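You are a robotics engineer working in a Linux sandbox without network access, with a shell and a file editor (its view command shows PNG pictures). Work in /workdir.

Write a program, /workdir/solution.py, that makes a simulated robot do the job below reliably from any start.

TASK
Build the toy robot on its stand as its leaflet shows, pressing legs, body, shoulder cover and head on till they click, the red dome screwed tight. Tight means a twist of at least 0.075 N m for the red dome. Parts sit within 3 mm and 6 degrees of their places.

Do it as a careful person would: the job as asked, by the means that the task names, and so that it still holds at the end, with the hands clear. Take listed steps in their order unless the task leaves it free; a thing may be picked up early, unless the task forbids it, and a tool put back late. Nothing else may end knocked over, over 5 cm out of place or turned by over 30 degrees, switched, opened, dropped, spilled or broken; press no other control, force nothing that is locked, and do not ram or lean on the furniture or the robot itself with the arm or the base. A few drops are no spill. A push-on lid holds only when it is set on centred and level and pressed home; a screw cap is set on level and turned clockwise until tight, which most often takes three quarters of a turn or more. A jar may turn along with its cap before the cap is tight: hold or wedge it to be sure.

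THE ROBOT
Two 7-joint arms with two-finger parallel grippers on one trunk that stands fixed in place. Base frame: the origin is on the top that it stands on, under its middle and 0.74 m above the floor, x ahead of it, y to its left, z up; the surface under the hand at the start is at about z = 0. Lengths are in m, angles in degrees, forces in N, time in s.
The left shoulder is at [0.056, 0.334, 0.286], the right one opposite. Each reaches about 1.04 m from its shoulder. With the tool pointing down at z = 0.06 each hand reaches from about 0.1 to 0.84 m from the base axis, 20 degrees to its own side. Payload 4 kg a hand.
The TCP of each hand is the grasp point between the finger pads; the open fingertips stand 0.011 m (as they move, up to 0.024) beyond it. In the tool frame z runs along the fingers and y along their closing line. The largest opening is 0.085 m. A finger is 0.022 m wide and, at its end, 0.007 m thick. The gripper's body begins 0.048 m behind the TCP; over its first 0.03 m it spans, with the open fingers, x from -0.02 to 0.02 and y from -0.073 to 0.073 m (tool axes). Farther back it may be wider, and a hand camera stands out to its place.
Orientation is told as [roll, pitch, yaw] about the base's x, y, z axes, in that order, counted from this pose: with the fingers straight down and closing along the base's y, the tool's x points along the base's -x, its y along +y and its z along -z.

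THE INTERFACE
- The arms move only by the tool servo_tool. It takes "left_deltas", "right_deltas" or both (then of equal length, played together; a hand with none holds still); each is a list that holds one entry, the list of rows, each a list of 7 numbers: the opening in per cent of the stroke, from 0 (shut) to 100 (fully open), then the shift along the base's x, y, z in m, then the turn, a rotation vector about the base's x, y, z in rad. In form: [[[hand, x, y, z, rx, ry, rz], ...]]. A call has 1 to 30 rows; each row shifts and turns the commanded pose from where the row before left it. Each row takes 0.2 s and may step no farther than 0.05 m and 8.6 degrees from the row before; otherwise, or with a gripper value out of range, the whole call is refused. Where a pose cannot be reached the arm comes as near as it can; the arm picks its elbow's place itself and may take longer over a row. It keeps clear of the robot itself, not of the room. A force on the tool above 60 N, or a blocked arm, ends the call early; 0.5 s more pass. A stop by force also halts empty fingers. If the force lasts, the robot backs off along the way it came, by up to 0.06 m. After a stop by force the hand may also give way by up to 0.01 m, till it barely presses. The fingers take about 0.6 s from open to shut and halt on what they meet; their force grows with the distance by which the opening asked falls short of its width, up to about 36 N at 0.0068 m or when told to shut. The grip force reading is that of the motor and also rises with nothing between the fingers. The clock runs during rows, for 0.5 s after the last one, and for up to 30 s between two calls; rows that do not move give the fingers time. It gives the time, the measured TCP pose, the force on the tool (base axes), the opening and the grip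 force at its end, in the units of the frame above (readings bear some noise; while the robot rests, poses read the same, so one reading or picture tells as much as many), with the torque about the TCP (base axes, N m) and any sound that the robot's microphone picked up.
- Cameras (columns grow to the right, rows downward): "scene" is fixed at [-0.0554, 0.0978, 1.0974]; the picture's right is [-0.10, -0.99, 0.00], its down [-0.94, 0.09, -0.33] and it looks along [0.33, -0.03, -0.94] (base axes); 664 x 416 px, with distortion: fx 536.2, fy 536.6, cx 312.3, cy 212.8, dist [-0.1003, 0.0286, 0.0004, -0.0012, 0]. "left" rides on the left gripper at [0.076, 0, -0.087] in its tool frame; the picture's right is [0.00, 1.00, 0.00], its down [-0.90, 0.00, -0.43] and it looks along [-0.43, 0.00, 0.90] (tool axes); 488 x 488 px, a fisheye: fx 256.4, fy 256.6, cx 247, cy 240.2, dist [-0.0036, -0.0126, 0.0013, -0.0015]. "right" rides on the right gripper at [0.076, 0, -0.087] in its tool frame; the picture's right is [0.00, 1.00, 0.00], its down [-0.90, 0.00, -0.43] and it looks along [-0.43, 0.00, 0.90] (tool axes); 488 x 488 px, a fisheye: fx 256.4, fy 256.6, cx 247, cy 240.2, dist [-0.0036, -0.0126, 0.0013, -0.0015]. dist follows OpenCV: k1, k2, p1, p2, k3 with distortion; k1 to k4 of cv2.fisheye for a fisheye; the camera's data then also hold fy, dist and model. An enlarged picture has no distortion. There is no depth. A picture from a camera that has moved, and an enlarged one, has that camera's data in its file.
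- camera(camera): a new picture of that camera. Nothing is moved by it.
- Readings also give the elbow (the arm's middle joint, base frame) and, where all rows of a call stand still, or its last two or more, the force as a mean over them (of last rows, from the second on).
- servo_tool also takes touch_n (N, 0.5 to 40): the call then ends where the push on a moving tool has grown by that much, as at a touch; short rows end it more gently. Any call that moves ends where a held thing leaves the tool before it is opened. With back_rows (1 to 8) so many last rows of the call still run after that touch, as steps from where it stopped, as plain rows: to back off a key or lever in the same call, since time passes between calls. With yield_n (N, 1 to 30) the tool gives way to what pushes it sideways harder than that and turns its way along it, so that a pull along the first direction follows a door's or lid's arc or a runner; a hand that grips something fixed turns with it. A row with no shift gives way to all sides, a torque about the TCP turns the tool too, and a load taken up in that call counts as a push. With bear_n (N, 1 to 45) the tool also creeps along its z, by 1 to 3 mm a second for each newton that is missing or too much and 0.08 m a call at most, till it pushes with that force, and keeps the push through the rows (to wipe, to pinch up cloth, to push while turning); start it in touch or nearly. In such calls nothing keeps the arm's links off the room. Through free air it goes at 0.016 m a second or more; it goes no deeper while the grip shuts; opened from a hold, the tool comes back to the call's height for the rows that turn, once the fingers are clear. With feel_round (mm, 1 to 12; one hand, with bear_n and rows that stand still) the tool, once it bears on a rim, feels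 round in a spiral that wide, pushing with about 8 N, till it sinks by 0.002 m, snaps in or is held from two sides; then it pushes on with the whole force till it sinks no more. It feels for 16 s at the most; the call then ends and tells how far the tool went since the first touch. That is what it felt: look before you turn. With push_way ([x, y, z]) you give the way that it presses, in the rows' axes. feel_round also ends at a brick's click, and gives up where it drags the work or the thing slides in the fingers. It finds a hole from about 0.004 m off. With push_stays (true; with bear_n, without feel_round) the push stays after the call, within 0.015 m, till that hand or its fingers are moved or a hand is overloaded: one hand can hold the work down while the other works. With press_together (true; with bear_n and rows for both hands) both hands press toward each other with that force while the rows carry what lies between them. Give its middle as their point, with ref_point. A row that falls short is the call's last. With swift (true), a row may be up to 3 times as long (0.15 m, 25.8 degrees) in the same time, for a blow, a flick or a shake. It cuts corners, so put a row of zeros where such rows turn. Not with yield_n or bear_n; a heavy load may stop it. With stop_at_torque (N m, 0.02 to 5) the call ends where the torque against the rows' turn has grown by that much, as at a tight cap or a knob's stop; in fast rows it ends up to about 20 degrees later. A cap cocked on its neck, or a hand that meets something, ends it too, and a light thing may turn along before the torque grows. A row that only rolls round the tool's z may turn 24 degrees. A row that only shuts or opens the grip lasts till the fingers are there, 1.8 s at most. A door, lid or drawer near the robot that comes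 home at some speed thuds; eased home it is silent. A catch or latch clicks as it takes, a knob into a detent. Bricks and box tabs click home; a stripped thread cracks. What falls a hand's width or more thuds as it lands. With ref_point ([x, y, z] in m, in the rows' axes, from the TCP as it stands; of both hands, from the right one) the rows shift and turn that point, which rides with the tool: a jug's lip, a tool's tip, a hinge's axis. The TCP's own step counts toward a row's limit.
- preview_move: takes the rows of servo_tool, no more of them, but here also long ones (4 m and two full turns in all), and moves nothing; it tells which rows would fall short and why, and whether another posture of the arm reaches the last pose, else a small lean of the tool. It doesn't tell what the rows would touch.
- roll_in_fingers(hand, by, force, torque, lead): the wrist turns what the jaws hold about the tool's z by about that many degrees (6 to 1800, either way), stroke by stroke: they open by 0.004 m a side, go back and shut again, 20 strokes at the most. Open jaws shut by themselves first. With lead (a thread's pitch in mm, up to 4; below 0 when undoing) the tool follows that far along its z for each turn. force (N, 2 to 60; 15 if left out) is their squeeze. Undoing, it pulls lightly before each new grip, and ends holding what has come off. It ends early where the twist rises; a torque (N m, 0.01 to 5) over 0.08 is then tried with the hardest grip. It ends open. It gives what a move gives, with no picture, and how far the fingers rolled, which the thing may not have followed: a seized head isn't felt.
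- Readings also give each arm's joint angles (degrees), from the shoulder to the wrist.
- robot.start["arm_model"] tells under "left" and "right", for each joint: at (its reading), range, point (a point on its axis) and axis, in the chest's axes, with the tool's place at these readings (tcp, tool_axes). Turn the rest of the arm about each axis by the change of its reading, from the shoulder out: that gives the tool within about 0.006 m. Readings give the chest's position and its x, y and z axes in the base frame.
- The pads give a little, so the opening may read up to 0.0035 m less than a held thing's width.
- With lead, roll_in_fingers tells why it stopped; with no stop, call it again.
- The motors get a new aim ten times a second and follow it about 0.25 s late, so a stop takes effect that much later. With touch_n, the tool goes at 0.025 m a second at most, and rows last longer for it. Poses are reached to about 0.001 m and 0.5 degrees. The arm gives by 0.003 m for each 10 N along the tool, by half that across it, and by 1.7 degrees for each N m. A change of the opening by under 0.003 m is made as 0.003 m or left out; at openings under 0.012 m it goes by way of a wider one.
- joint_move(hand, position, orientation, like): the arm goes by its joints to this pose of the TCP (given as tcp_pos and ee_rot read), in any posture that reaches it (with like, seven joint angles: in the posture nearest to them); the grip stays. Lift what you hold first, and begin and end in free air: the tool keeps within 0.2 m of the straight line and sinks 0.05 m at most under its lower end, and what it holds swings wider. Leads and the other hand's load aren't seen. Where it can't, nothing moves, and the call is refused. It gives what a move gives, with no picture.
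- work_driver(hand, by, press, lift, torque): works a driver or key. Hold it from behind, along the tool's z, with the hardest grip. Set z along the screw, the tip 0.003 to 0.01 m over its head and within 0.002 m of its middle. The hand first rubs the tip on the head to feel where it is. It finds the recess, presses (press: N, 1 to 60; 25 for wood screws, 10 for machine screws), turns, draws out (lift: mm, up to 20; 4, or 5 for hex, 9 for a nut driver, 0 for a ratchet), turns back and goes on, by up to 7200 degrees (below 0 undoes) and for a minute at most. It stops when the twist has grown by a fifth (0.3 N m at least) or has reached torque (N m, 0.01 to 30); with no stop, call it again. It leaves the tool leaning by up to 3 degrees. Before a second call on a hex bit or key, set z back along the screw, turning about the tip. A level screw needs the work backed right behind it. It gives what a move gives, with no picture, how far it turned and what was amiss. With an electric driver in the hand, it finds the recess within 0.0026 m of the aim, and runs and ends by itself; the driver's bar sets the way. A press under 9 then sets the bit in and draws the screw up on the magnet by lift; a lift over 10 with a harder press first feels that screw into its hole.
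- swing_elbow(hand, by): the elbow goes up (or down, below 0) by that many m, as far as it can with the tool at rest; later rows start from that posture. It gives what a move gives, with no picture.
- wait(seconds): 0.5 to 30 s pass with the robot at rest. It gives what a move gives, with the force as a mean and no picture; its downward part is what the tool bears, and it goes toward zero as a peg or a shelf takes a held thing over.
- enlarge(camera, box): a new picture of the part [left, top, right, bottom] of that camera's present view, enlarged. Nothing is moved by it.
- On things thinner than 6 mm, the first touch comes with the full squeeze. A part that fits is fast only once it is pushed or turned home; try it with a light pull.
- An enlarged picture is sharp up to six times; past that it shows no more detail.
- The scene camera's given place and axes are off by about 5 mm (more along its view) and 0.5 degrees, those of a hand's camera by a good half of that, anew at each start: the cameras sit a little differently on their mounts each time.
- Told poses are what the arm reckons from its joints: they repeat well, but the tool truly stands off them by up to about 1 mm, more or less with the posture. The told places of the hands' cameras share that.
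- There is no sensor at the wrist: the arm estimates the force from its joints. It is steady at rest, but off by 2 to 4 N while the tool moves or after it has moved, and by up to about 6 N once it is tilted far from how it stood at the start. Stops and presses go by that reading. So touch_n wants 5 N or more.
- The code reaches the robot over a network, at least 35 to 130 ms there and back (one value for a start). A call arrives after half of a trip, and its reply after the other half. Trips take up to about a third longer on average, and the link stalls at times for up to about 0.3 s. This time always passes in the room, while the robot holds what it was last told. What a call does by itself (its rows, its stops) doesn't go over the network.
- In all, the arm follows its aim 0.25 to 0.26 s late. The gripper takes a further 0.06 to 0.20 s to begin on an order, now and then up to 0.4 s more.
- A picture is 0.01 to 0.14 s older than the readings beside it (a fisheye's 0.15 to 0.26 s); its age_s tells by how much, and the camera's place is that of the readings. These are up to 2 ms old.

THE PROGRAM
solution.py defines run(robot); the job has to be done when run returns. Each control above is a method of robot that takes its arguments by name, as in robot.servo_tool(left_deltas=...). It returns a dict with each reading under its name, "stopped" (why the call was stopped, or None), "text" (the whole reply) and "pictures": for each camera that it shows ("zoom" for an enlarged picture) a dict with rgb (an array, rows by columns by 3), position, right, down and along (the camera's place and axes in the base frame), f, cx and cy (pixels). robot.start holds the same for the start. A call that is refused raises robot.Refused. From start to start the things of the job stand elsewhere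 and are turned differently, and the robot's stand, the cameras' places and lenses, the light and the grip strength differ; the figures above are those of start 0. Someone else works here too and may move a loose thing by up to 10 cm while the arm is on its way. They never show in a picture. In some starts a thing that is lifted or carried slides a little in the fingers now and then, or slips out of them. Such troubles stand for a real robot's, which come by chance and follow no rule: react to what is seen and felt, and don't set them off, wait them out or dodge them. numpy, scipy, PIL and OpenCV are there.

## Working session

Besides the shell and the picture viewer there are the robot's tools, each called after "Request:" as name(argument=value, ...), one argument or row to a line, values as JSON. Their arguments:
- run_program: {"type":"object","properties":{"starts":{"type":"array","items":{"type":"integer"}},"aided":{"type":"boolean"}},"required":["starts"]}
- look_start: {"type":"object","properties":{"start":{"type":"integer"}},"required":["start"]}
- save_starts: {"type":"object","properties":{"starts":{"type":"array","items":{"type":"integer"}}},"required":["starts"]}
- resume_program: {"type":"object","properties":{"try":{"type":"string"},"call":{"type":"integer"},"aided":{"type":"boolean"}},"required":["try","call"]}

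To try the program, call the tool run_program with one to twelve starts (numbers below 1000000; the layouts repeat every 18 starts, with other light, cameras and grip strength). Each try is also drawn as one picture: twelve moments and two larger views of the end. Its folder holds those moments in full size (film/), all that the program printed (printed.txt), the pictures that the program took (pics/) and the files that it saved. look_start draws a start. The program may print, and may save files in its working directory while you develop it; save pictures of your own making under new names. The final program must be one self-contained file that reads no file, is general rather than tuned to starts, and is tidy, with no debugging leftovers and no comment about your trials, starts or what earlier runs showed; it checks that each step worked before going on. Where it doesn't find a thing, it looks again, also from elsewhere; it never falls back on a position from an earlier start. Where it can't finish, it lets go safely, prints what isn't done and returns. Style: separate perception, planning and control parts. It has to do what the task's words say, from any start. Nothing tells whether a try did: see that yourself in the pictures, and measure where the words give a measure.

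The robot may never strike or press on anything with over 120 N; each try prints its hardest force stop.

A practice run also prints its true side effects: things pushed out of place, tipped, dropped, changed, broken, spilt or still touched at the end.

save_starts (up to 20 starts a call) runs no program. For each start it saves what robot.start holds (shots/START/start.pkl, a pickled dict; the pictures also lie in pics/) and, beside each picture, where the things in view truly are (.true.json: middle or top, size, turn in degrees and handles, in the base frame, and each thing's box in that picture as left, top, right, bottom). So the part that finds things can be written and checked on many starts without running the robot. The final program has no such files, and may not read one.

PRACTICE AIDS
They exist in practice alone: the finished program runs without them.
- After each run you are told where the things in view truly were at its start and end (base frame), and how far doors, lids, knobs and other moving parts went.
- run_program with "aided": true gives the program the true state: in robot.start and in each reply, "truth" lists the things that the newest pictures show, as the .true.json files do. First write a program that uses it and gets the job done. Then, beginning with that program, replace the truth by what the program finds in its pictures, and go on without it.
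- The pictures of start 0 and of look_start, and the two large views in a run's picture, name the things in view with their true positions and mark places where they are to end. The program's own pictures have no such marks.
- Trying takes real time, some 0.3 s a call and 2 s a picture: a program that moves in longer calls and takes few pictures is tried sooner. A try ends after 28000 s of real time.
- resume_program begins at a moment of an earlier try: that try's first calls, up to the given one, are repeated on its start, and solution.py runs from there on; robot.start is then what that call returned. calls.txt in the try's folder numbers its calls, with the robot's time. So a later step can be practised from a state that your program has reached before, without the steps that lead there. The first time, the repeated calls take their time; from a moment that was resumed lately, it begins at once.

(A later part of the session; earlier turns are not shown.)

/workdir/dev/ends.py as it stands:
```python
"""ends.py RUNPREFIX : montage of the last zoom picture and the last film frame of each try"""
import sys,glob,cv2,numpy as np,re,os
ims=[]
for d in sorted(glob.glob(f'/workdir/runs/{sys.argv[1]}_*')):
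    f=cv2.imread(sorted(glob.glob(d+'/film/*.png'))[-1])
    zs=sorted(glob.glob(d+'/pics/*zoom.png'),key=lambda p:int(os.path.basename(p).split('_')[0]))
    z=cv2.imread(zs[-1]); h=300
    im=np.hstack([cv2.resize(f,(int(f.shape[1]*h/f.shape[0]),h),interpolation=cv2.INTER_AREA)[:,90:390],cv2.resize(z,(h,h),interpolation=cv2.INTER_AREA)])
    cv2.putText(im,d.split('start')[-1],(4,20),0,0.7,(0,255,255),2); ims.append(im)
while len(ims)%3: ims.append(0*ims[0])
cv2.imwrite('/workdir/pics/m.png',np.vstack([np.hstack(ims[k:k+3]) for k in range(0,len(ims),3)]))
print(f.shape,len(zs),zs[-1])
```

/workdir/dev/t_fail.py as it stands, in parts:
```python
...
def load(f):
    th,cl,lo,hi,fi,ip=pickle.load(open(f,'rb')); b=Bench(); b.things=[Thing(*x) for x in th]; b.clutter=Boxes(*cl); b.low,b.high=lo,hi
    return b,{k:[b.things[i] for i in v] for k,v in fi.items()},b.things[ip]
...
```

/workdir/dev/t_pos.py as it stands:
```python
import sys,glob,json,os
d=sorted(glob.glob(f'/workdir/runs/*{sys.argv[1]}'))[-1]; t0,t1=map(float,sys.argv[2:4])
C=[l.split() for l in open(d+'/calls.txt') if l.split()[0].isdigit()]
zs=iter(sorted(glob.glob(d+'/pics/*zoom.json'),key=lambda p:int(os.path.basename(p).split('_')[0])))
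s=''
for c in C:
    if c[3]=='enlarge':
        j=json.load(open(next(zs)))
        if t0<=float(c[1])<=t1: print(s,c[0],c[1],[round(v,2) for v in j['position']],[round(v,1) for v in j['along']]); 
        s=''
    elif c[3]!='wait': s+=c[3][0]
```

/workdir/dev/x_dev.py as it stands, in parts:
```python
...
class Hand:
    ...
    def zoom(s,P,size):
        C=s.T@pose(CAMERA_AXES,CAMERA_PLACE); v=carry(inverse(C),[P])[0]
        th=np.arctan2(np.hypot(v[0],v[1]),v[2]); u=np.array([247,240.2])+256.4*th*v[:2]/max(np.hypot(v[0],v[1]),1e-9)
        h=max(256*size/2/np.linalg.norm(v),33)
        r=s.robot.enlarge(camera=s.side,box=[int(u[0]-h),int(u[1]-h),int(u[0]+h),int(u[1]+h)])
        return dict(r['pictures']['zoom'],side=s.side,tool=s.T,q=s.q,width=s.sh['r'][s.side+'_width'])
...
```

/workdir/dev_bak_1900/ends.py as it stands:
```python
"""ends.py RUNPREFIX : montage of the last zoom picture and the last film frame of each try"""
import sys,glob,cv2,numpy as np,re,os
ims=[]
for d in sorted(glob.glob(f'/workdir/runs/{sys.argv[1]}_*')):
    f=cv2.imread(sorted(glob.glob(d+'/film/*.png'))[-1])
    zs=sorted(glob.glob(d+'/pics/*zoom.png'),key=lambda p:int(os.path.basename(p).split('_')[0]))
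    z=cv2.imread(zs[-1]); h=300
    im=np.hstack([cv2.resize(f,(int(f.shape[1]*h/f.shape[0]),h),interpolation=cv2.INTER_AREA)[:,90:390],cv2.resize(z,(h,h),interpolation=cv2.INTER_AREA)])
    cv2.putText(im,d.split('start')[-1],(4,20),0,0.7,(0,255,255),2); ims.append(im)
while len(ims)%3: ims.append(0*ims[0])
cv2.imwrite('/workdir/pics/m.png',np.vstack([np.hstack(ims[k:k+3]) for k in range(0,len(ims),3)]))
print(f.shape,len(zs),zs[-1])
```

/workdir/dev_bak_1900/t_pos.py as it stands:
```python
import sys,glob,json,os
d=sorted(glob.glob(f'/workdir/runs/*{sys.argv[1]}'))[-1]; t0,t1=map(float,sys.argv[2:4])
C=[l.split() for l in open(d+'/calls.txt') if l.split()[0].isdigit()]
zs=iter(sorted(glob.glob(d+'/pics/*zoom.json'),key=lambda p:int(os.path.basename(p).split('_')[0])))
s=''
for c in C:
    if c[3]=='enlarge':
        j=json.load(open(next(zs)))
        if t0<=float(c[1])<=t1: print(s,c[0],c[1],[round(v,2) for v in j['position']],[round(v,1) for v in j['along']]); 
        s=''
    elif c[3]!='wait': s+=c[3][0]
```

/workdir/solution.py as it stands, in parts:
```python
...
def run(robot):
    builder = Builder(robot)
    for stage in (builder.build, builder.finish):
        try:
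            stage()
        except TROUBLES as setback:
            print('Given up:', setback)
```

Request:
run_program(
  starts=[282,283,284,285,286,287,288,289,290],
)

```text
start 282: the program ran to its end; ended at 2706 s after 1763 calls; force stops 0; side effects: none; picture: runs/055_start282/film.png
truly, at the start (base frame, m): robot stand middle [0.362, 0.55, 0.009], turned -152.0 degrees; robot foot middle [0.284, 0.698, 0.021], turned -35.0 degrees; robot foot middle [0.184, 0.795, 0.017], turned -51.0 degrees; robot hip block middle [0.384, 0.712, 0.023], turned 109.0 degrees; green battery middle [0.46, 0.798, 0.025], turned 53.0 degrees; green battery middle [0.289, 0.754, 0.034], turned 116.0 degrees; robot chest panel middle [0.218, 0.956, 0.006], turned 26.0 degrees; robot arm middle [0.442, 0.16, 0.013], turned 126.0 degrees; robot arm middle [0.329, 0.276, 0.02], turned 53.0 degrees; robot collar middle [0.217, 0.269, 0.014], turned -111.0 degrees; robot antenna middle [0.41, 0.375, 0.037], turned -90.0 degrees; robot antenna middle [0.375, 0.305, 0.037], turned -90.0 degrees; robot leg middle [0.457, 0.714, 0.015], turned 0.0 degrees; robot leg middle [0.326, 0.797, 0.02], turned 18.0 degrees; robot body middle [0.458, 0.905, 0.033], turned 39.0 degrees; robot shoulder cover middle [0.199, 0.412, 0.028], turned 58.0 degrees
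truly, at the end (base frame, m): robot stand middle [0.362, 0.55, 0.009], turned -152.0 degrees; robot foot middle [0.385, 0.561, 0.024], turned -152.0 degrees; robot foot middle [0.34, 0.538, 0.024], turned -152.0 degrees; robot hip block middle [0.366, 0.543, 0.09], turned 27.0 degrees; green battery middle [0.354, 0.53, 0.145], turned 87.0 degrees; green battery middle [0.385, 0.546, 0.145], turned -89.0 degrees; robot chest panel middle [0.35, 0.574, 0.129], turned -153.0 degrees; robot arm middle [0.414, 0.569, 0.117], turned 29.0 degrees; robot arm middle [0.318, 0.518, 0.117], turned -152.0 degrees; robot collar middle [0.366, 0.544, 0.181], turned -39.0 degrees; robot antenna middle [0.347, 0.534, 0.24], turned 176.0 degrees; robot antenna middle [0.386, 0.554, 0.24], turned 5.0 degrees; robot leg middle [0.344, 0.531, 0.056], turned 117.0 degrees; robot leg middle [0.389, 0.554, 0.056], turned -61.0 degrees; robot body middle [0.365, 0.546, 0.129], turned -153.0 degrees; robot shoulder cover middle [0.366, 0.543, 0.177], turned -153.0 degrees
Setback: the fingers did not get a proper hold of the leg
Setback: the body slid in the fingers
Setback: the body slid in the fingers

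start 283: the program ran to its end; ended at 3213 s after 2067 calls; force stops 0; side effects: none; picture: runs/055_start283/film.png
truly, at the start (base frame, m): robot stand middle [0.285, 0.05, 0.009], turned -90.0 degrees; robot foot middle [0.253, 0.177, 0.021], turned -28.0 degrees; robot foot middle [0.223, 0.254, 0.021], turned 127.0 degrees; robot hip block middle [0.4, 0.158, 0.022], turned 116.0 degrees; green battery middle [0.344, 0.361, 0.034], turned 115.0 degrees; green battery middle [0.303, 0.187, 0.034], turned 14.0 degrees; robot chest panel middle [0.219, 0.458, 0.006], turned 56.0 degrees; robot arm middle [0.308, -0.215, 0.02], turned -126.0 degrees; robot arm middle [0.435, -0.322, 0.018], turned -42.0 degrees; robot collar middle [0.455, -0.214, 0.01], turned 21.0 degrees; robot antenna middle [0.41, -0.125, 0.037], turned -90.0 degrees; robot antenna middle [0.375, -0.195, 0.037], turned -90.0 degrees; robot leg middle [0.306, 0.268, 0.02], turned 60.0 degrees; robot leg middle [0.407, 0.275, 0.02], turned 127.0 degrees; robot body middle [0.447, 0.433, 0.033], turned 78.0 degrees; robot shoulder cover middle [0.244, -0.079, 0.03], turned 156.0 degrees
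truly, at the end (base frame, m): robot stand middle [0.285, 0.05, 0.009], turned -90.0 degrees; robot foot middle [0.285, 0.025, 0.024], turned -90.0 degrees; robot foot middle [0.285, 0.075, 0.024], turned -90.0 degrees; robot hip block middle [0.293, 0.049, 0.09], turned 90.0 degrees; green battery middle [0.299, 0.032, 0.145], turned 164.0 degrees; green battery middle [0.3, 0.067, 0.145], turned 64.0 degrees; robot chest panel middle [0.258, 0.049, 0.129], turned -91.0 degrees; robot arm middle [0.292, -0.005, 0.117], turned -91.0 degrees; robot arm middle [0.293, 0.103, 0.117], turned 89.0 degrees; robot collar middle [0.292, 0.05, 0.181], turned -12.0 degrees; robot antenna middle [0.292, 0.071, 0.24], turned 151.0 degrees; robot antenna middle [0.292, 0.027, 0.24], turned 95.0 degrees; robot leg middle [0.293, 0.075, 0.056], turned -90.0 degrees; robot leg middle [0.293, 0.025, 0.056], turned -1.0 degrees; robot body middle [0.29, 0.05, 0.129], turned -91.0 degrees; robot shoulder cover middle [0.293, 0.049, 0.177], turned -91.0 degrees
Setback: the hip slid in the fingers
Setback: the arm slipped out of the fingers
Setback: the arm slipped out of the fingers
Setback: the arm slid in the fingers

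start 284: the program ran to its end; ended at 2584 s after 1570 calls; force stops 0; side effects: none; picture: runs/055_start284/film.png
truly, at the start (base frame, m): robot stand middle [0.229, -0.01, 0.009], turned -24.0 degrees; robot foot middle [0.19, 0.109, 0.021], turned 96.0 degrees; robot foot middle [0.408, 0.327, 0.012], turned -175.0 degrees; robot hip block middle [0.395, 0.164, 0.022], turned -33.0 degrees; green battery middle [0.216, 0.224, 0.034], turned -38.0 degrees; green battery middle [0.173, 0.215, 0.034], turned 95.0 degrees; robot chest panel middle [0.229, 0.337, 0.019], turned 156.0 degrees; robot arm middle [0.188, -0.284, 0.02], turned 20.0 degrees; robot arm middle [0.34, -0.422, 0.011], turned 124.0 degrees; robot collar middle [0.289, -0.15, 0.014], turned 41.0 degrees; robot antenna middle [0.36, -0.175, 0.037], turned -90.0 degrees; robot antenna middle [0.325, -0.245, 0.037], turned -90.0 degrees; robot leg middle [0.296, 0.156, 0.02], turned -178.0 degrees; robot leg middle [0.413, 0.081, 0.011], turned -65.0 degrees; robot body middle [0.337, 0.292, 0.044], turned -89.0 degrees; robot shoulder cover middle [0.198, -0.146, 0.03], turned -1.0 degrees
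truly, at the end (base frame, m): robot stand middle [0.229, -0.01, 0.009], turned -24.0 degrees; robot foot middle [0.252, -0.021, 0.024], turned -25.0 degrees; robot foot middle [0.206, 0.0, 0.024], turned -24.0 degrees; robot hip block middle [0.232, -0.004, 0.09], turned 156.0 degrees; green battery middle [0.252, -0.005, 0.145], turned -120.0 degrees; green battery middle [0.22, 0.01, 0.145], turned -10.0 degrees; robot chest panel middle [0.219, -0.035, 0.129], turned -24.0 degrees; robot arm middle [0.282, -0.025, 0.117], turned -23.0 degrees; robot arm middle [0.183, 0.018, 0.117], turned 157.0 degrees; robot collar middle [0.233, -0.003, 0.181], turned 118.0 degrees; robot antenna middle [0.213, 0.005, 0.24], turned 143.0 degrees; robot antenna middle [0.253, -0.012, 0.24], turned -119.0 degrees; robot leg middle [0.209, 0.007, 0.056], turned -23.0 degrees; robot leg middle [0.255, -0.013, 0.056], turned -24.0 degrees; robot body middle [0.231, -0.006, 0.129], turned -24.0 degrees; robot shoulder cover middle [0.232, -0.004, 0.177], turned -24.0 degrees

start 285: the program ran to its end; ended at 4148 s after 2536 calls; force stops 0; side effects: none; picture: runs/055_start285/film.png
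truly, at the start (base frame, m): robot stand middle [0.228, 0.537, 0.009], turned 12.0 degrees; robot foot middle [0.172, 0.707, 0.012], turned 62.0 degrees; robot foot middle [0.273, 0.763, 0.021], turned 40.0 degrees; robot hip block middle [0.45, 0.675, 0.02], turned -83.0 degrees; green battery middle [0.288, 0.819, 0.034], turned 153.0 degrees; green battery middle [0.301, 0.886, 0.034], turned -67.0 degrees; robot chest panel middle [0.158, 0.893, 0.009], turned -29.0 degrees; robot arm middle [0.278, 0.302, 0.02], turned -22.0 degrees; robot arm middle [0.415, 0.264, 0.02], turned 93.0 degrees; robot collar middle [0.199, 0.18, 0.005], turned -101.0 degrees; robot antenna middle [0.423, 0.382, 0.037], turned -89.0 degrees; robot antenna middle [0.389, 0.311, 0.037], turned -89.0 degrees; robot leg middle [0.334, 0.703, 0.042], turned -90.0 degrees; robot leg middle [0.21, 0.82, 0.02], turned 175.0 degrees; robot body middle [0.449, 0.879, 0.034], turned -60.0 degrees; robot shoulder cover middle [0.229, 0.392, 0.03], turned 93.0 degrees
truly, at the end (base frame, m): robot stand middle [0.228, 0.537, 0.009], turned 11.0 degrees; robot foot middle [0.203, 0.533, 0.024], turned 11.0 degrees; robot foot middle [0.253, 0.542, 0.024], turned 12.0 degrees; robot hip block middle [0.227, 0.545, 0.09], turned -168.0 degrees; green battery middle [0.244, 0.556, 0.145], turned -66.0 degrees; green battery middle [0.209, 0.549, 0.145], turned 173.0 degrees; robot chest panel middle [0.235, 0.512, 0.129], turned 12.0 degrees; robot arm middle [0.28, 0.557, 0.117], turned 12.0 degrees; robot arm middle [0.174, 0.534, 0.117], turned -168.0 degrees; robot collar middle [0.228, 0.545, 0.181], turned 27.0 degrees; robot antenna middle [0.248, 0.549, 0.24], turned 7.0 degrees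; robot antenna middle [0.206, 0.541, 0.24], turned 5.0 degrees; robot leg middle [0.251, 0.55, 0.056], turned 12.0 degrees; robot leg middle [0.202, 0.541, 0.056], turned 101.0 degrees; robot body middle [0.228, 0.542, 0.129], turned 12.0 degrees; robot shoulder cover middle [0.227, 0.545, 0.177], turned 11.0 degrees
Setback: the stand was not found
Setback: the stand was not found
Setback: the stand was not found
Setback: the stand was not found
Setback: the stand was not found
Given up: the stand could not be fitted

start 286: the program ran to its end; ended at 3264 s after 2027 calls; force stops 0; side effects: none; picture: runs/055_start286/film.png
truly, at the start (base frame, m): robot stand middle [0.299, 0.517, 0.009], turned 171.0 degrees; robot foot middle [0.142, 0.648, 0.018], turned 54.0 degrees; robot foot middle [0.214, 0.744, 0.021], turned -72.0 degrees; robot hip block middle [0.387, 0.674, 0.023], turned 16.0 degrees; green battery middle [0.346, 0.735, 0.034], turned -156.0 degrees; green battery middle [0.414, 0.789, 0.025], turned 160.0 degrees; robot chest panel middle [0.107, 0.829, 0.009], turned -117.0 degrees; robot arm middle [0.172, 0.231, 0.017], turned -66.0 degrees; robot arm middle [0.285, 0.321, 0.02], turned 137.0 degrees; robot collar middle [0.136, 0.137, 0.005], turned -169.0 degrees; robot antenna middle [0.373, 0.323, 0.037], turned -91.0 degrees; robot antenna middle [0.337, 0.253, 0.037], turned -91.0 degrees; robot leg middle [0.313, 0.642, 0.02], turned -70.0 degrees; robot leg middle [0.274, 0.77, 0.02], turned 0.0 degrees; robot body middle [0.392, 0.901, 0.029], turned 153.0 degrees; robot shoulder cover middle [0.203, 0.359, 0.03], turned -61.0 degrees
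truly, at the end (base frame, m): robot stand middle [0.299, 0.517, 0.009], turned 171.0 degrees; robot foot middle [0.324, 0.513, 0.024], turned 171.0 degrees; robot foot middle [0.274, 0.52, 0.024], turned 171.0 degrees; robot hip block middle [0.297, 0.509, 0.09], turned 171.0 degrees; green battery middle [0.313, 0.5, 0.145], turned -12.0 degrees; green battery middle [0.279, 0.505, 0.145], turned -103.0 degrees; robot chest panel middle [0.301, 0.543, 0.129], turned 172.0 degrees; robot arm middle [0.243, 0.517, 0.117], turned 172.0 degrees; robot arm middle [0.35, 0.501, 0.117], turned -8.0 degrees; robot collar middle [0.296, 0.509, 0.181], turned 174.0 degrees; robot antenna middle [0.275, 0.513, 0.24], turned 98.0 degrees; robot antenna middle [0.317, 0.506, 0.24], turned 2.0 degrees; robot leg middle [0.272, 0.513, 0.056], turned 82.0 degrees; robot leg middle [0.322, 0.505, 0.056], turned 81.0 degrees; robot body middle [0.297, 0.512, 0.129], turned 172.0 degrees; robot shoulder cover middle [0.297, 0.509, 0.177], turned 172.0 degrees
Setback: the foot slipped out of the fingers
Setback: the panel slipped out of the fingers
Setback: the head slid in the fingers
Setback: the head slipped out of the fingers
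Setback: the head slipped out of the fingers

start 287: the program ran to its end; ended at 2696 s after 1635 calls; force stops 0; side effects: none; picture: runs/055_start287/film.png
truly, at the start (base frame, m): robot stand middle [0.226, 0.021, 0.009], turned 96.0 degrees; robot foot middle [0.2, 0.145, 0.021], turned -90.0 degrees; robot foot middle [0.146, 0.201, 0.018], turned 108.0 degrees; robot hip block middle [0.323, 0.219, 0.023], turned -53.0 degrees; green battery middle [0.262, 0.279, 0.034], turned -15.0 degrees; green battery middle [0.206, 0.215, 0.034], turned -60.0 degrees; robot chest panel middle [0.236, 0.315, 0.018], turned 13.0 degrees; robot arm middle [0.249, -0.298, 0.02], turned -13.0 degrees; robot arm middle [0.262, -0.225, 0.02], turned -41.0 degrees; robot collar middle [0.342, -0.12, 0.014], turned -71.0 degrees; robot antenna middle [0.36, -0.175, 0.037], turned -90.0 degrees; robot antenna middle [0.325, -0.245, 0.037], turned -90.0 degrees; robot leg middle [0.136, 0.267, 0.012], turned -161.0 degrees; robot leg middle [0.408, 0.162, 0.011], turned -11.0 degrees; robot body middle [0.4, 0.337, 0.034], turned 126.0 degrees; robot shoulder cover middle [0.212, -0.11, 0.03], turned 111.0 degrees
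truly, at the end (base frame, m): robot stand middle [0.226, 0.021, 0.009], turned 96.0 degrees; robot foot middle [0.228, -0.004, 0.024], turned 95.0 degrees; robot foot middle [0.224, 0.046, 0.024], turned 96.0 degrees; robot hip block middle [0.218, 0.02, 0.09], turned 96.0 degrees; green battery middle [0.209, 0.036, 0.145], turned -20.0 degrees; green battery middle [0.213, 0.001, 0.145], turned -51.0 degrees; robot chest panel middle [0.252, 0.024, 0.129], turned 96.0 degrees; robot arm middle [0.224, -0.034, 0.117], turned -84.0 degrees; robot arm middle [0.212, 0.074, 0.117], turned 97.0 degrees; robot collar middle [0.218, 0.019, 0.181], turned -51.0 degrees; robot antenna middle [0.22, -0.002, 0.24], turned 8.0 degrees; robot antenna middle [0.216, 0.041, 0.24], turned -124.0 degrees; robot leg middle [0.216, 0.045, 0.056], turned 5.0 degrees; robot leg middle [0.22, -0.005, 0.056], turned 96.0 degrees; robot body middle [0.221, 0.02, 0.129], turned 96.0 degrees; robot shoulder cover middle [0.218, 0.02, 0.177], turned 96.0 degrees

start 288: the program ran to its end; ended at 3457 s after 2134 calls; force stops 0; side effects: none; picture: runs/055_start288/film.png
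truly, at the start (base frame, m): robot stand middle [0.259, 0.104, 0.009], turned -91.0 degrees; robot foot middle [0.194, 0.225, 0.018], turned -91.0 degrees; robot foot middle [0.305, 0.355, 0.021], turned 111.0 degrees; robot hip block middle [0.389, 0.227, 0.023], turned -87.0 degrees; green battery middle [0.464, 0.215, 0.025], turned -154.0 degrees; green battery middle [0.212, 0.322, 0.034], turned 119.0 degrees; robot chest panel middle [0.251, 0.517, 0.009], turned -172.0 degrees; robot arm middle [0.33, -0.204, 0.02], turned -85.0 degrees; robot arm middle [0.433, -0.328, 0.013], turned 111.0 degrees; robot collar middle [0.187, -0.258, 0.005], turned -131.0 degrees; robot antenna middle [0.418, -0.087, 0.037], turned -87.0 degrees; robot antenna middle [0.387, -0.159, 0.037], turned -87.0 degrees; robot leg middle [0.287, 0.299, 0.02], turned 11.0 degrees; robot leg middle [0.335, 0.5, 0.012], turned 62.0 degrees; robot body middle [0.453, 0.392, 0.03], turned -108.0 degrees; robot shoulder cover middle [0.189, -0.034, 0.025], turned -88.0 degrees
truly, at the end (base frame, m): robot stand middle [0.259, 0.104, 0.009], turned -91.0 degrees; robot foot middle [0.259, 0.079, 0.024], turned -91.0 degrees; robot foot middle [0.26, 0.129, 0.024], turned -92.0 degrees; robot hip block middle [0.267, 0.104, 0.09], turned -90.0 degrees; green battery middle [0.274, 0.086, 0.145], turned 121.0 degrees; green battery middle [0.274, 0.121, 0.145], turned 133.0 degrees; robot chest panel middle [0.232, 0.103, 0.129], turned -89.0 degrees; robot arm middle [0.266, 0.158, 0.117], turned 91.0 degrees; robot arm middle [0.268, 0.05, 0.117], turned -88.0 degrees; robot antenna middle [0.268, 0.126, 0.24], turned -73.0 degrees; robot antenna middle [0.266, 0.083, 0.24],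 turned -100.0 degrees; robot leg middle [0.267, 0.079, 0.056], turned -2.0 degrees; robot leg middle [0.268, 0.129, 0.056], turned -2.0 degrees; robot body middle [0.264, 0.104, 0.129], turned -89.0 degrees; robot shoulder cover middle [0.267, 0.104, 0.177], turned -89.0 degrees; robot head middle [0.267, 0.104, 0.21], turned -92.0 degrees
Setback: the panel slid in the fingers
Setback: the arm slipped out of the fingers
Setback: the arm slipped out of the fingers
Setback: the arm slid in the fingers
Setback: the arm slipped out of the fingers
Setback: the arm cannot be put anywhere
Setback: the arm cannot be put anywhere
Setback: the arm cannot be put anywhere
Setback: the arm slid in the fingers
Setback: the antenna slipped out of the fingers
Setback: the antenna slipped out of the fingers

start 289: the program ran to its end; ended at 2419 s after 1528 calls; force stops 0; side effects: none; picture: runs/055_start289/film.png
truly, at the start (base frame, m): robot stand middle [0.332, 0.549, 0.009], turned -120.0 degrees; robot foot middle [0.145, 0.7, 0.012], turned 40.0 degrees; robot foot middle [0.215, 0.779, 0.021], turned -31.0 degrees; robot hip block middle [0.336, 0.802, 0.023], turned 5.0 degrees; green battery middle [0.32, 0.849, 0.034], turned -143.0 degrees; green battery middle [0.466, 0.807, 0.007], turned -90.0 degrees; robot chest panel middle [0.173, 0.898, 0.009], turned 177.0 degrees; robot arm middle [0.485, 0.399, 0.025], turned -169.0 degrees; robot arm middle [0.281, 0.237, 0.02], turned -160.0 degrees; robot collar middle [0.307, 0.271, 0.014], turned 8.0 degrees; robot antenna middle [0.41, 0.375, 0.037], turned -90.0 degrees; robot antenna middle [0.375, 0.305, 0.037], turned -90.0 degrees; robot leg middle [0.282, 0.733, 0.02], turned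 139.0 degrees; robot leg middle [0.467, 0.729, 0.011], turned -9.0 degrees; robot body middle [0.402, 0.899, 0.037], turned 8.0 degrees; robot shoulder cover middle [0.201, 0.395, 0.029], turned 7.0 degrees
truly, at the end (base frame, m): robot stand middle [0.332, 0.549, 0.009], turned -120.0 degrees; robot foot middle [0.32, 0.527, 0.024], turned -119.0 degrees; robot foot middle [0.345, 0.571, 0.024], turned -120.0 degrees; robot hip block middle [0.339, 0.545, 0.09], turned 60.0 degrees; green battery middle [0.354, 0.557, 0.145], turned -63.0 degrees; green battery middle [0.337, 0.526, 0.145], turned -48.0 degrees; robot chest panel middle [0.308, 0.561, 0.129], turned -119.0 degrees; robot arm middle [0.313, 0.497, 0.117], turned -118.0 degrees; robot arm middle [0.365, 0.592, 0.117], turned 62.0 degrees; robot collar middle [0.339, 0.544, 0.181], turned -138.0 degrees; robot antenna middle [0.349, 0.563, 0.24], turned 40.0 degrees; robot antenna middle [0.328, 0.526, 0.24], turned -112.0 degrees; robot leg middle [0.327, 0.524, 0.056], turned -29.0 degrees; robot leg middle [0.352, 0.567, 0.056], turned 60.0 degrees; robot body middle [0.336, 0.546, 0.129], turned -119.0 degrees; robot shoulder cover middle [0.339, 0.545, 0.177], turned -119.0 degrees

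start 290: the program ran to its end; ended at 2830 s after 1776 calls; force stops 0; side effects: none; picture: runs/055_start290/film.png
truly, at the start (base frame, m): robot stand middle [0.325, 0.54, 0.009], turned -99.0 degrees; robot foot middle [0.096, 0.675, 0.012], turned 174.0 degrees; robot foot middle [0.189, 0.734, 0.017], turned -60.0 degrees; robot hip block middle [0.445, 0.732, 0.022], turned -115.0 degrees; green battery middle [0.457, 0.915, 0.025], turned 13.0 degrees; green battery middle [0.263, 0.765, 0.034], turned -32.0 degrees; robot chest panel middle [0.223, 0.966, 0.009], turned 12.0 degrees; robot arm middle [0.233, 0.175, 0.017], turned -37.0 degrees; robot arm middle [0.391, 0.166, 0.016], turned -146.0 degrees; robot collar middle [0.325, 0.327, 0.014], turned 172.0 degrees; robot antenna middle [0.41, 0.375, 0.037], turned -90.0 degrees; robot antenna middle [0.375, 0.305, 0.037], turned -90.0 degrees; robot leg middle [0.306, 0.734, 0.02], turned 125.0 degrees; robot leg middle [0.461, 0.857, 0.011], turned -78.0 degrees; robot body middle [0.392, 0.86, 0.044], turned -90.0 degrees; robot shoulder cover middle [0.25, 0.385, 0.03], turned -90.0 degrees
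truly, at the end (base frame, m): robot stand middle [0.325, 0.54, 0.009], turned -100.0 degrees; robot foot middle [0.321, 0.516, 0.024], turned -99.0 degrees; robot foot middle [0.329, 0.565, 0.024], turned -99.0 degrees; robot hip block middle [0.333, 0.539, 0.09], turned -100.0 degrees; green battery middle [0.342, 0.555, 0.145], turned 168.0 degrees; robot chest panel middle [0.298, 0.545, 0.129], turned -100.0 degrees; robot arm middle [0.341, 0.592, 0.117], turned 80.0 degrees; robot arm middle [0.324, 0.486, 0.117], turned -100.0 degrees; robot collar middle [0.332, 0.54, 0.181], turned -58.0 degrees; robot antenna middle [0.336, 0.56, 0.24], turned 76.0 degrees; robot antenna middle [0.329, 0.518, 0.24], turned -126.0 degrees; robot leg middle [0.337, 0.563, 0.056], turned 81.0 degrees; robot leg middle [0.328, 0.514, 0.056], turned -11.0 degrees; robot body middle [0.33, 0.54, 0.129], turned -100.0 degrees; robot shoulder cover middle [0.333, 0.539, 0.177], turned -100.0 degrees; robot head middle [0.333, 0.539, 0.21], turned -100.0 degrees
Setback: the arm slipped out of the fingers
Setback: the fingers did not get a proper hold of the collar
Setback: the collar cannot be put anywhere
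Setback: the collar cannot be put anywhere
Setback: the collar cannot be put anywhere
Setback: the collar slid in the fingers
Setback: the head slid in the fingers
```

```bash
cd /workdir/dev; python3 ends.py 055; python3 t_pos.py 055_start285 2500 3000 | grep -v "^ " | grep -v ", 0.36\]" | tail -32
```

```text
(400, 640, 3) 427 /workdir/runs/055_start290/pics/1842_zoom.png
sjjjjj 1639 2560.9 [0.09, 0.7, 0.41] [0.2, -0.4, -0.9]
j 1642 2567.6 [0.36, 0.4, 0.41] [-0.6, 0.4, -0.7]
sj 1649 2582.0 [0.36, 0.38, 0.41] [-0.5, 0.2, -0.8]
j 1652 2592.5 [0.1, 0.68, 0.41] [0.4, -0.2, -0.9]
sj 1731 2720.7 [0.18, 0.73, 0.41] [0.0, -0.4, -0.9]
j 1734 2729.4 [0.27, 0.34, 0.41] [-0.3, 0.4, -0.8]
sj 1811 2876.7 [0.19, 0.73, 0.41] [0.0, -0.4, -0.9]
j 1814 2886.4 [0.27, 0.34, 0.41] [-0.1, 0.5, -0.9]
sj 1833 2940.0 [0.36, 0.38, 0.41] [-0.2, 0.4, -0.9]
jj 1837 2952.9 [0.1, 0.69, 0.41] [0.4, -0.2, -0.9]
```

View /workdir/pics/m.png

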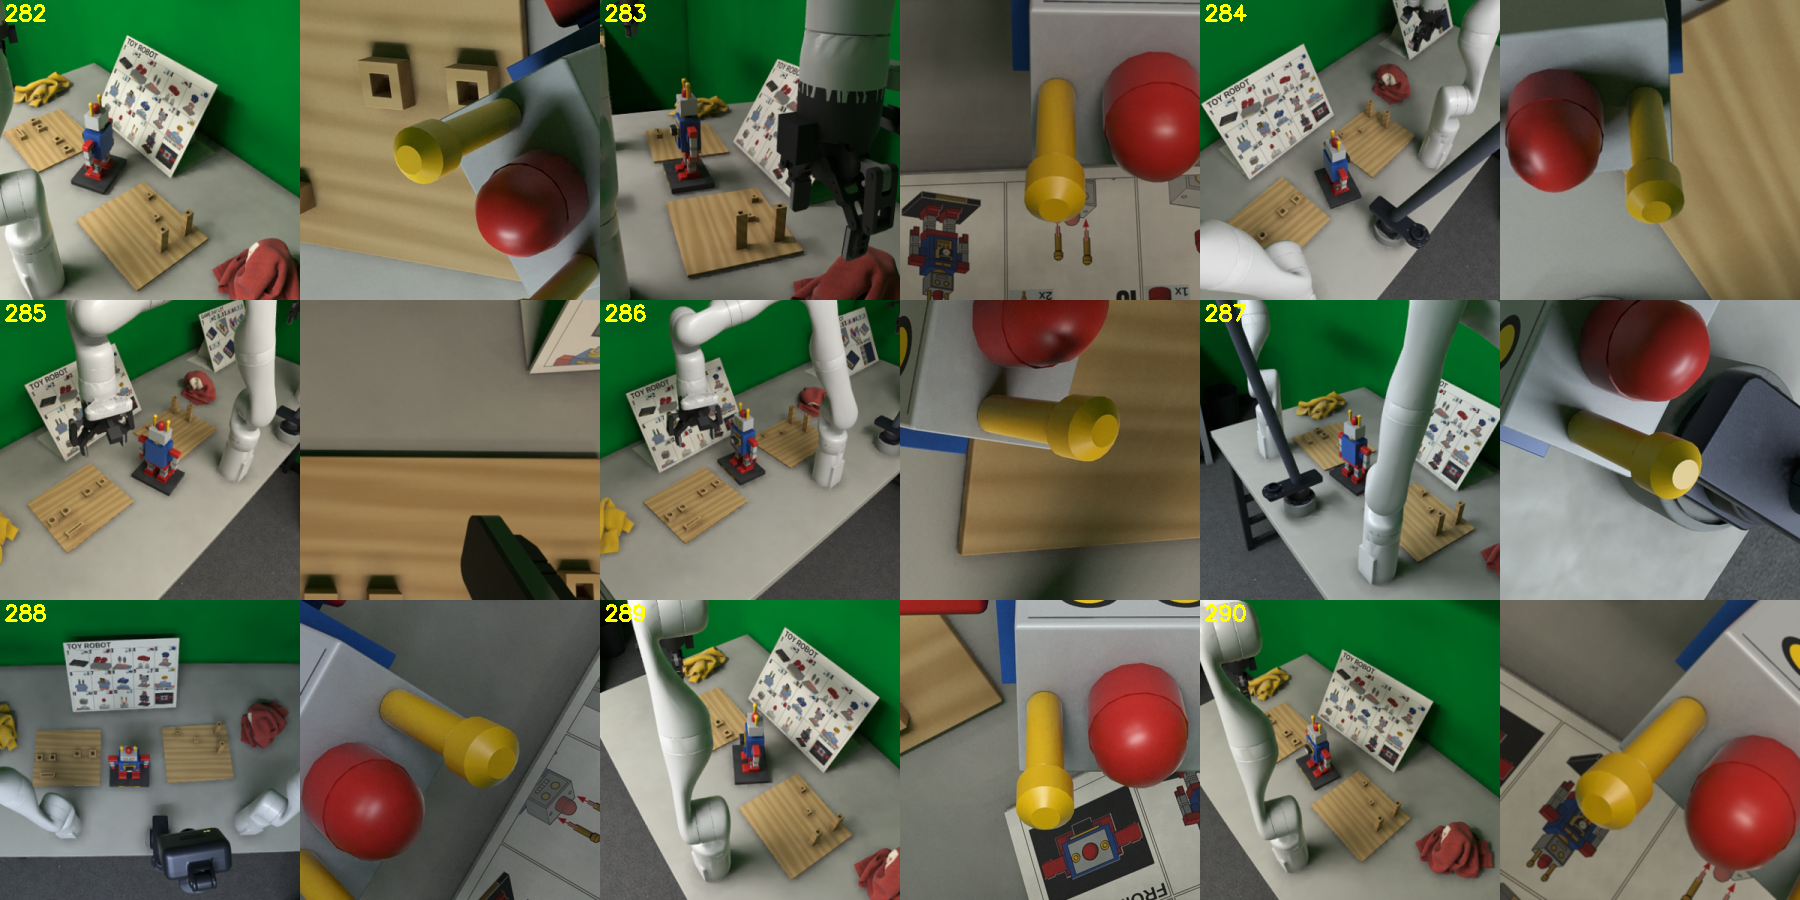

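View /workdir/runs/055_start285/film.png

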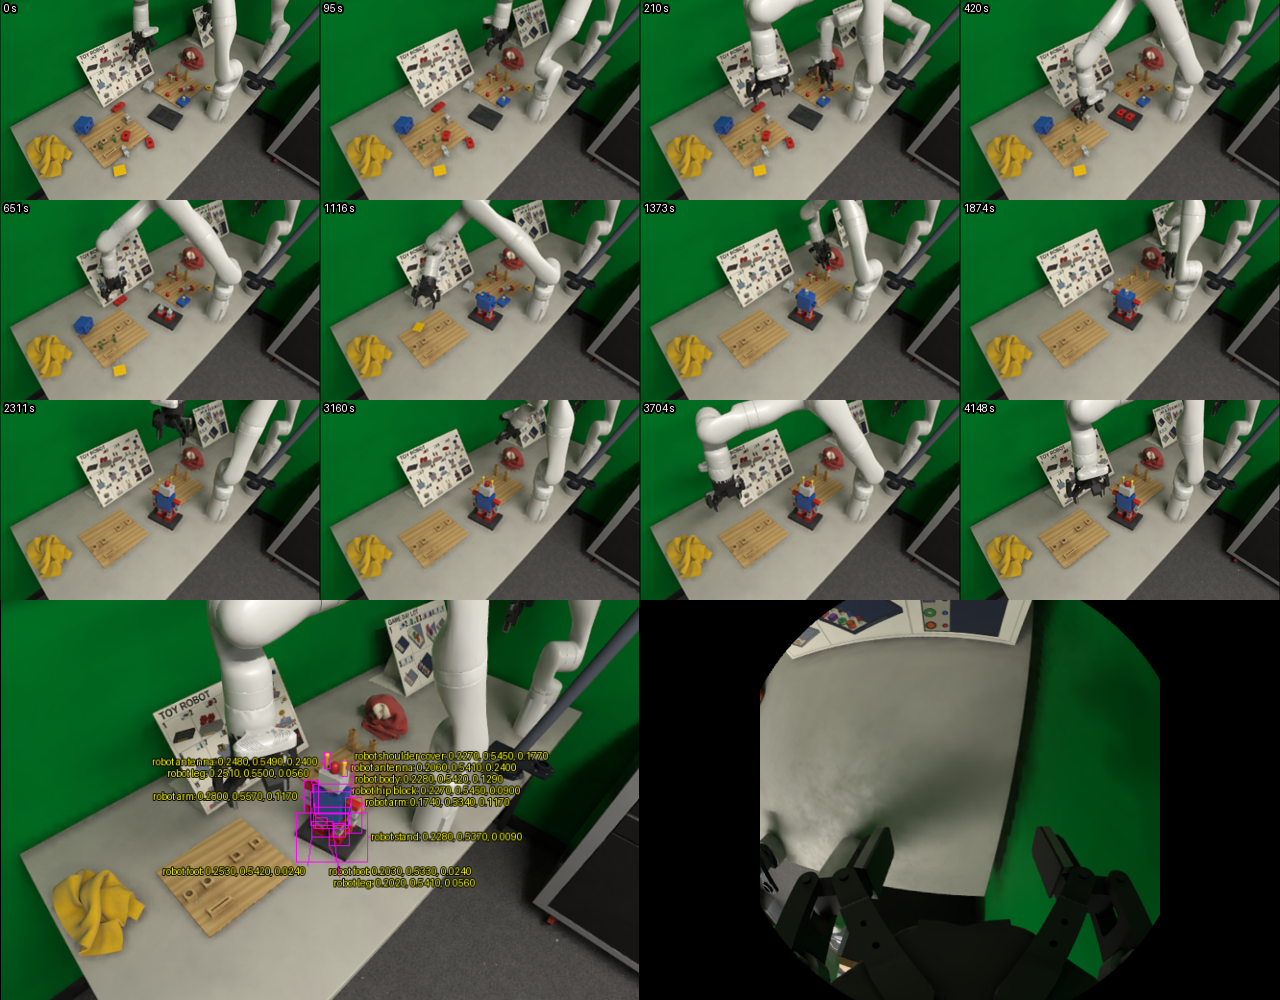

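```bash
cd /workdir; cmp solution.py final_v4.py && cmp solution.py runs/055_start290/solution.py && echo same; grep -n "open(\|pickle\|truth\|note(\|hook(" solution.py | head; for r in runs/054_start281 runs/055_*; do echo -n "${r: -3}:$(grep -c roll_in $r/calls.txt) "; done; echo; python3 - <<'EOF'
import glob,os,cv2,numpy as np,json
def shots(run,P,lo,hi,n):
    d=f'/workdir/runs/{run}'; C=[l.split() for l in open(d+'/calls.txt') if l.split()[0].isdigit()]; E=[float(c[1]) for c in C if c[3]=='enlarge']
    zs=sorted(glob.glob(d+'/pics/*zoom.png'),key=lambda p:int(os.path.basename(p).split('_')[0])); out=[]
    for t,f in zip(E,zs):
        j=json.load(open(f[:-3]+'json')); v=np.array([j['right'],j['down'],j['along']])@(np.array(P)-j['position'])
        if lo<t<hi and v[2]>0:
            u=v[:2]/v[2]*j['f']+[j['cx'],j['cy']]
            if 60<u.min() and u.max()<430: out.append((t,f))
    ims=[]
    for k in np.linspace(0,len(out)-1,n).astype(int):
        t,f=out[k]; im=cv2.resize(cv2.imread(f),(250,250),interpolation=cv2.INTER_AREA); cv2.putText(im,f'{run[-3:]} {t:.0f}s',(3,14),0,0.5,(0,255,255),1); ims.append(im)
    return np.hstack(ims)
cv2.imwrite('/workdir/pics/m.png',np.vstack([shots('055_start290',(0.338,0.538,0.168),1000,1500,6),shots('055_start288',(0.267,0.104,0.183),2300,2900,6)]))
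EOF
```

```text
same
281:3 282:3 283:3 284:3 285:3 286:3 287:3 288:3 289:3 290:3 
```

View /workdir/pics/m.png

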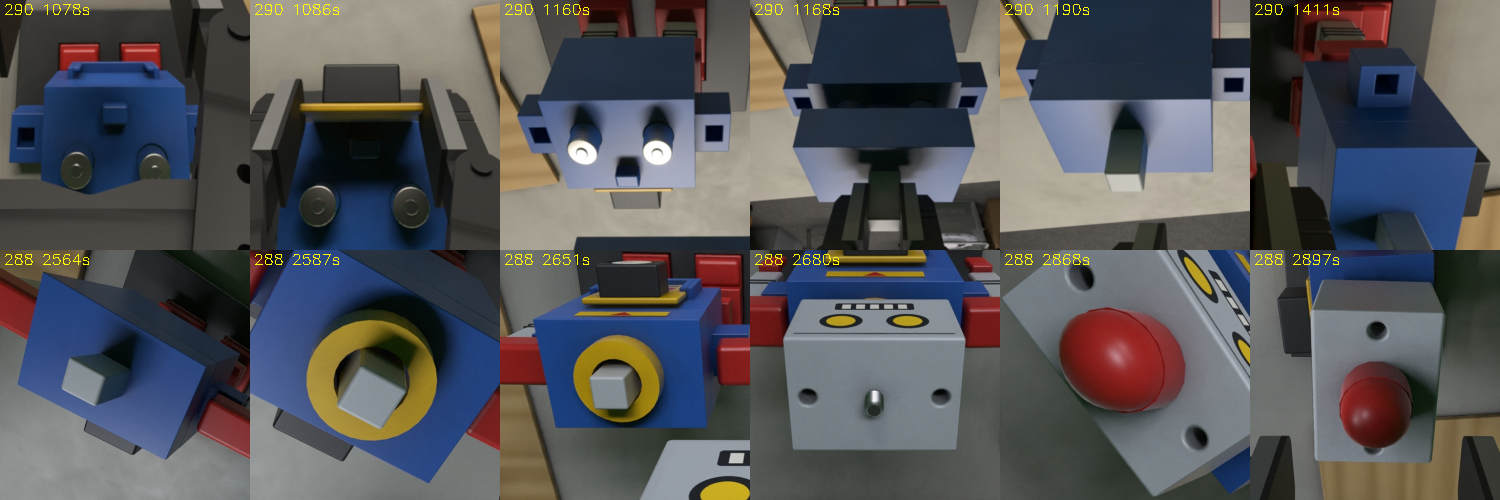

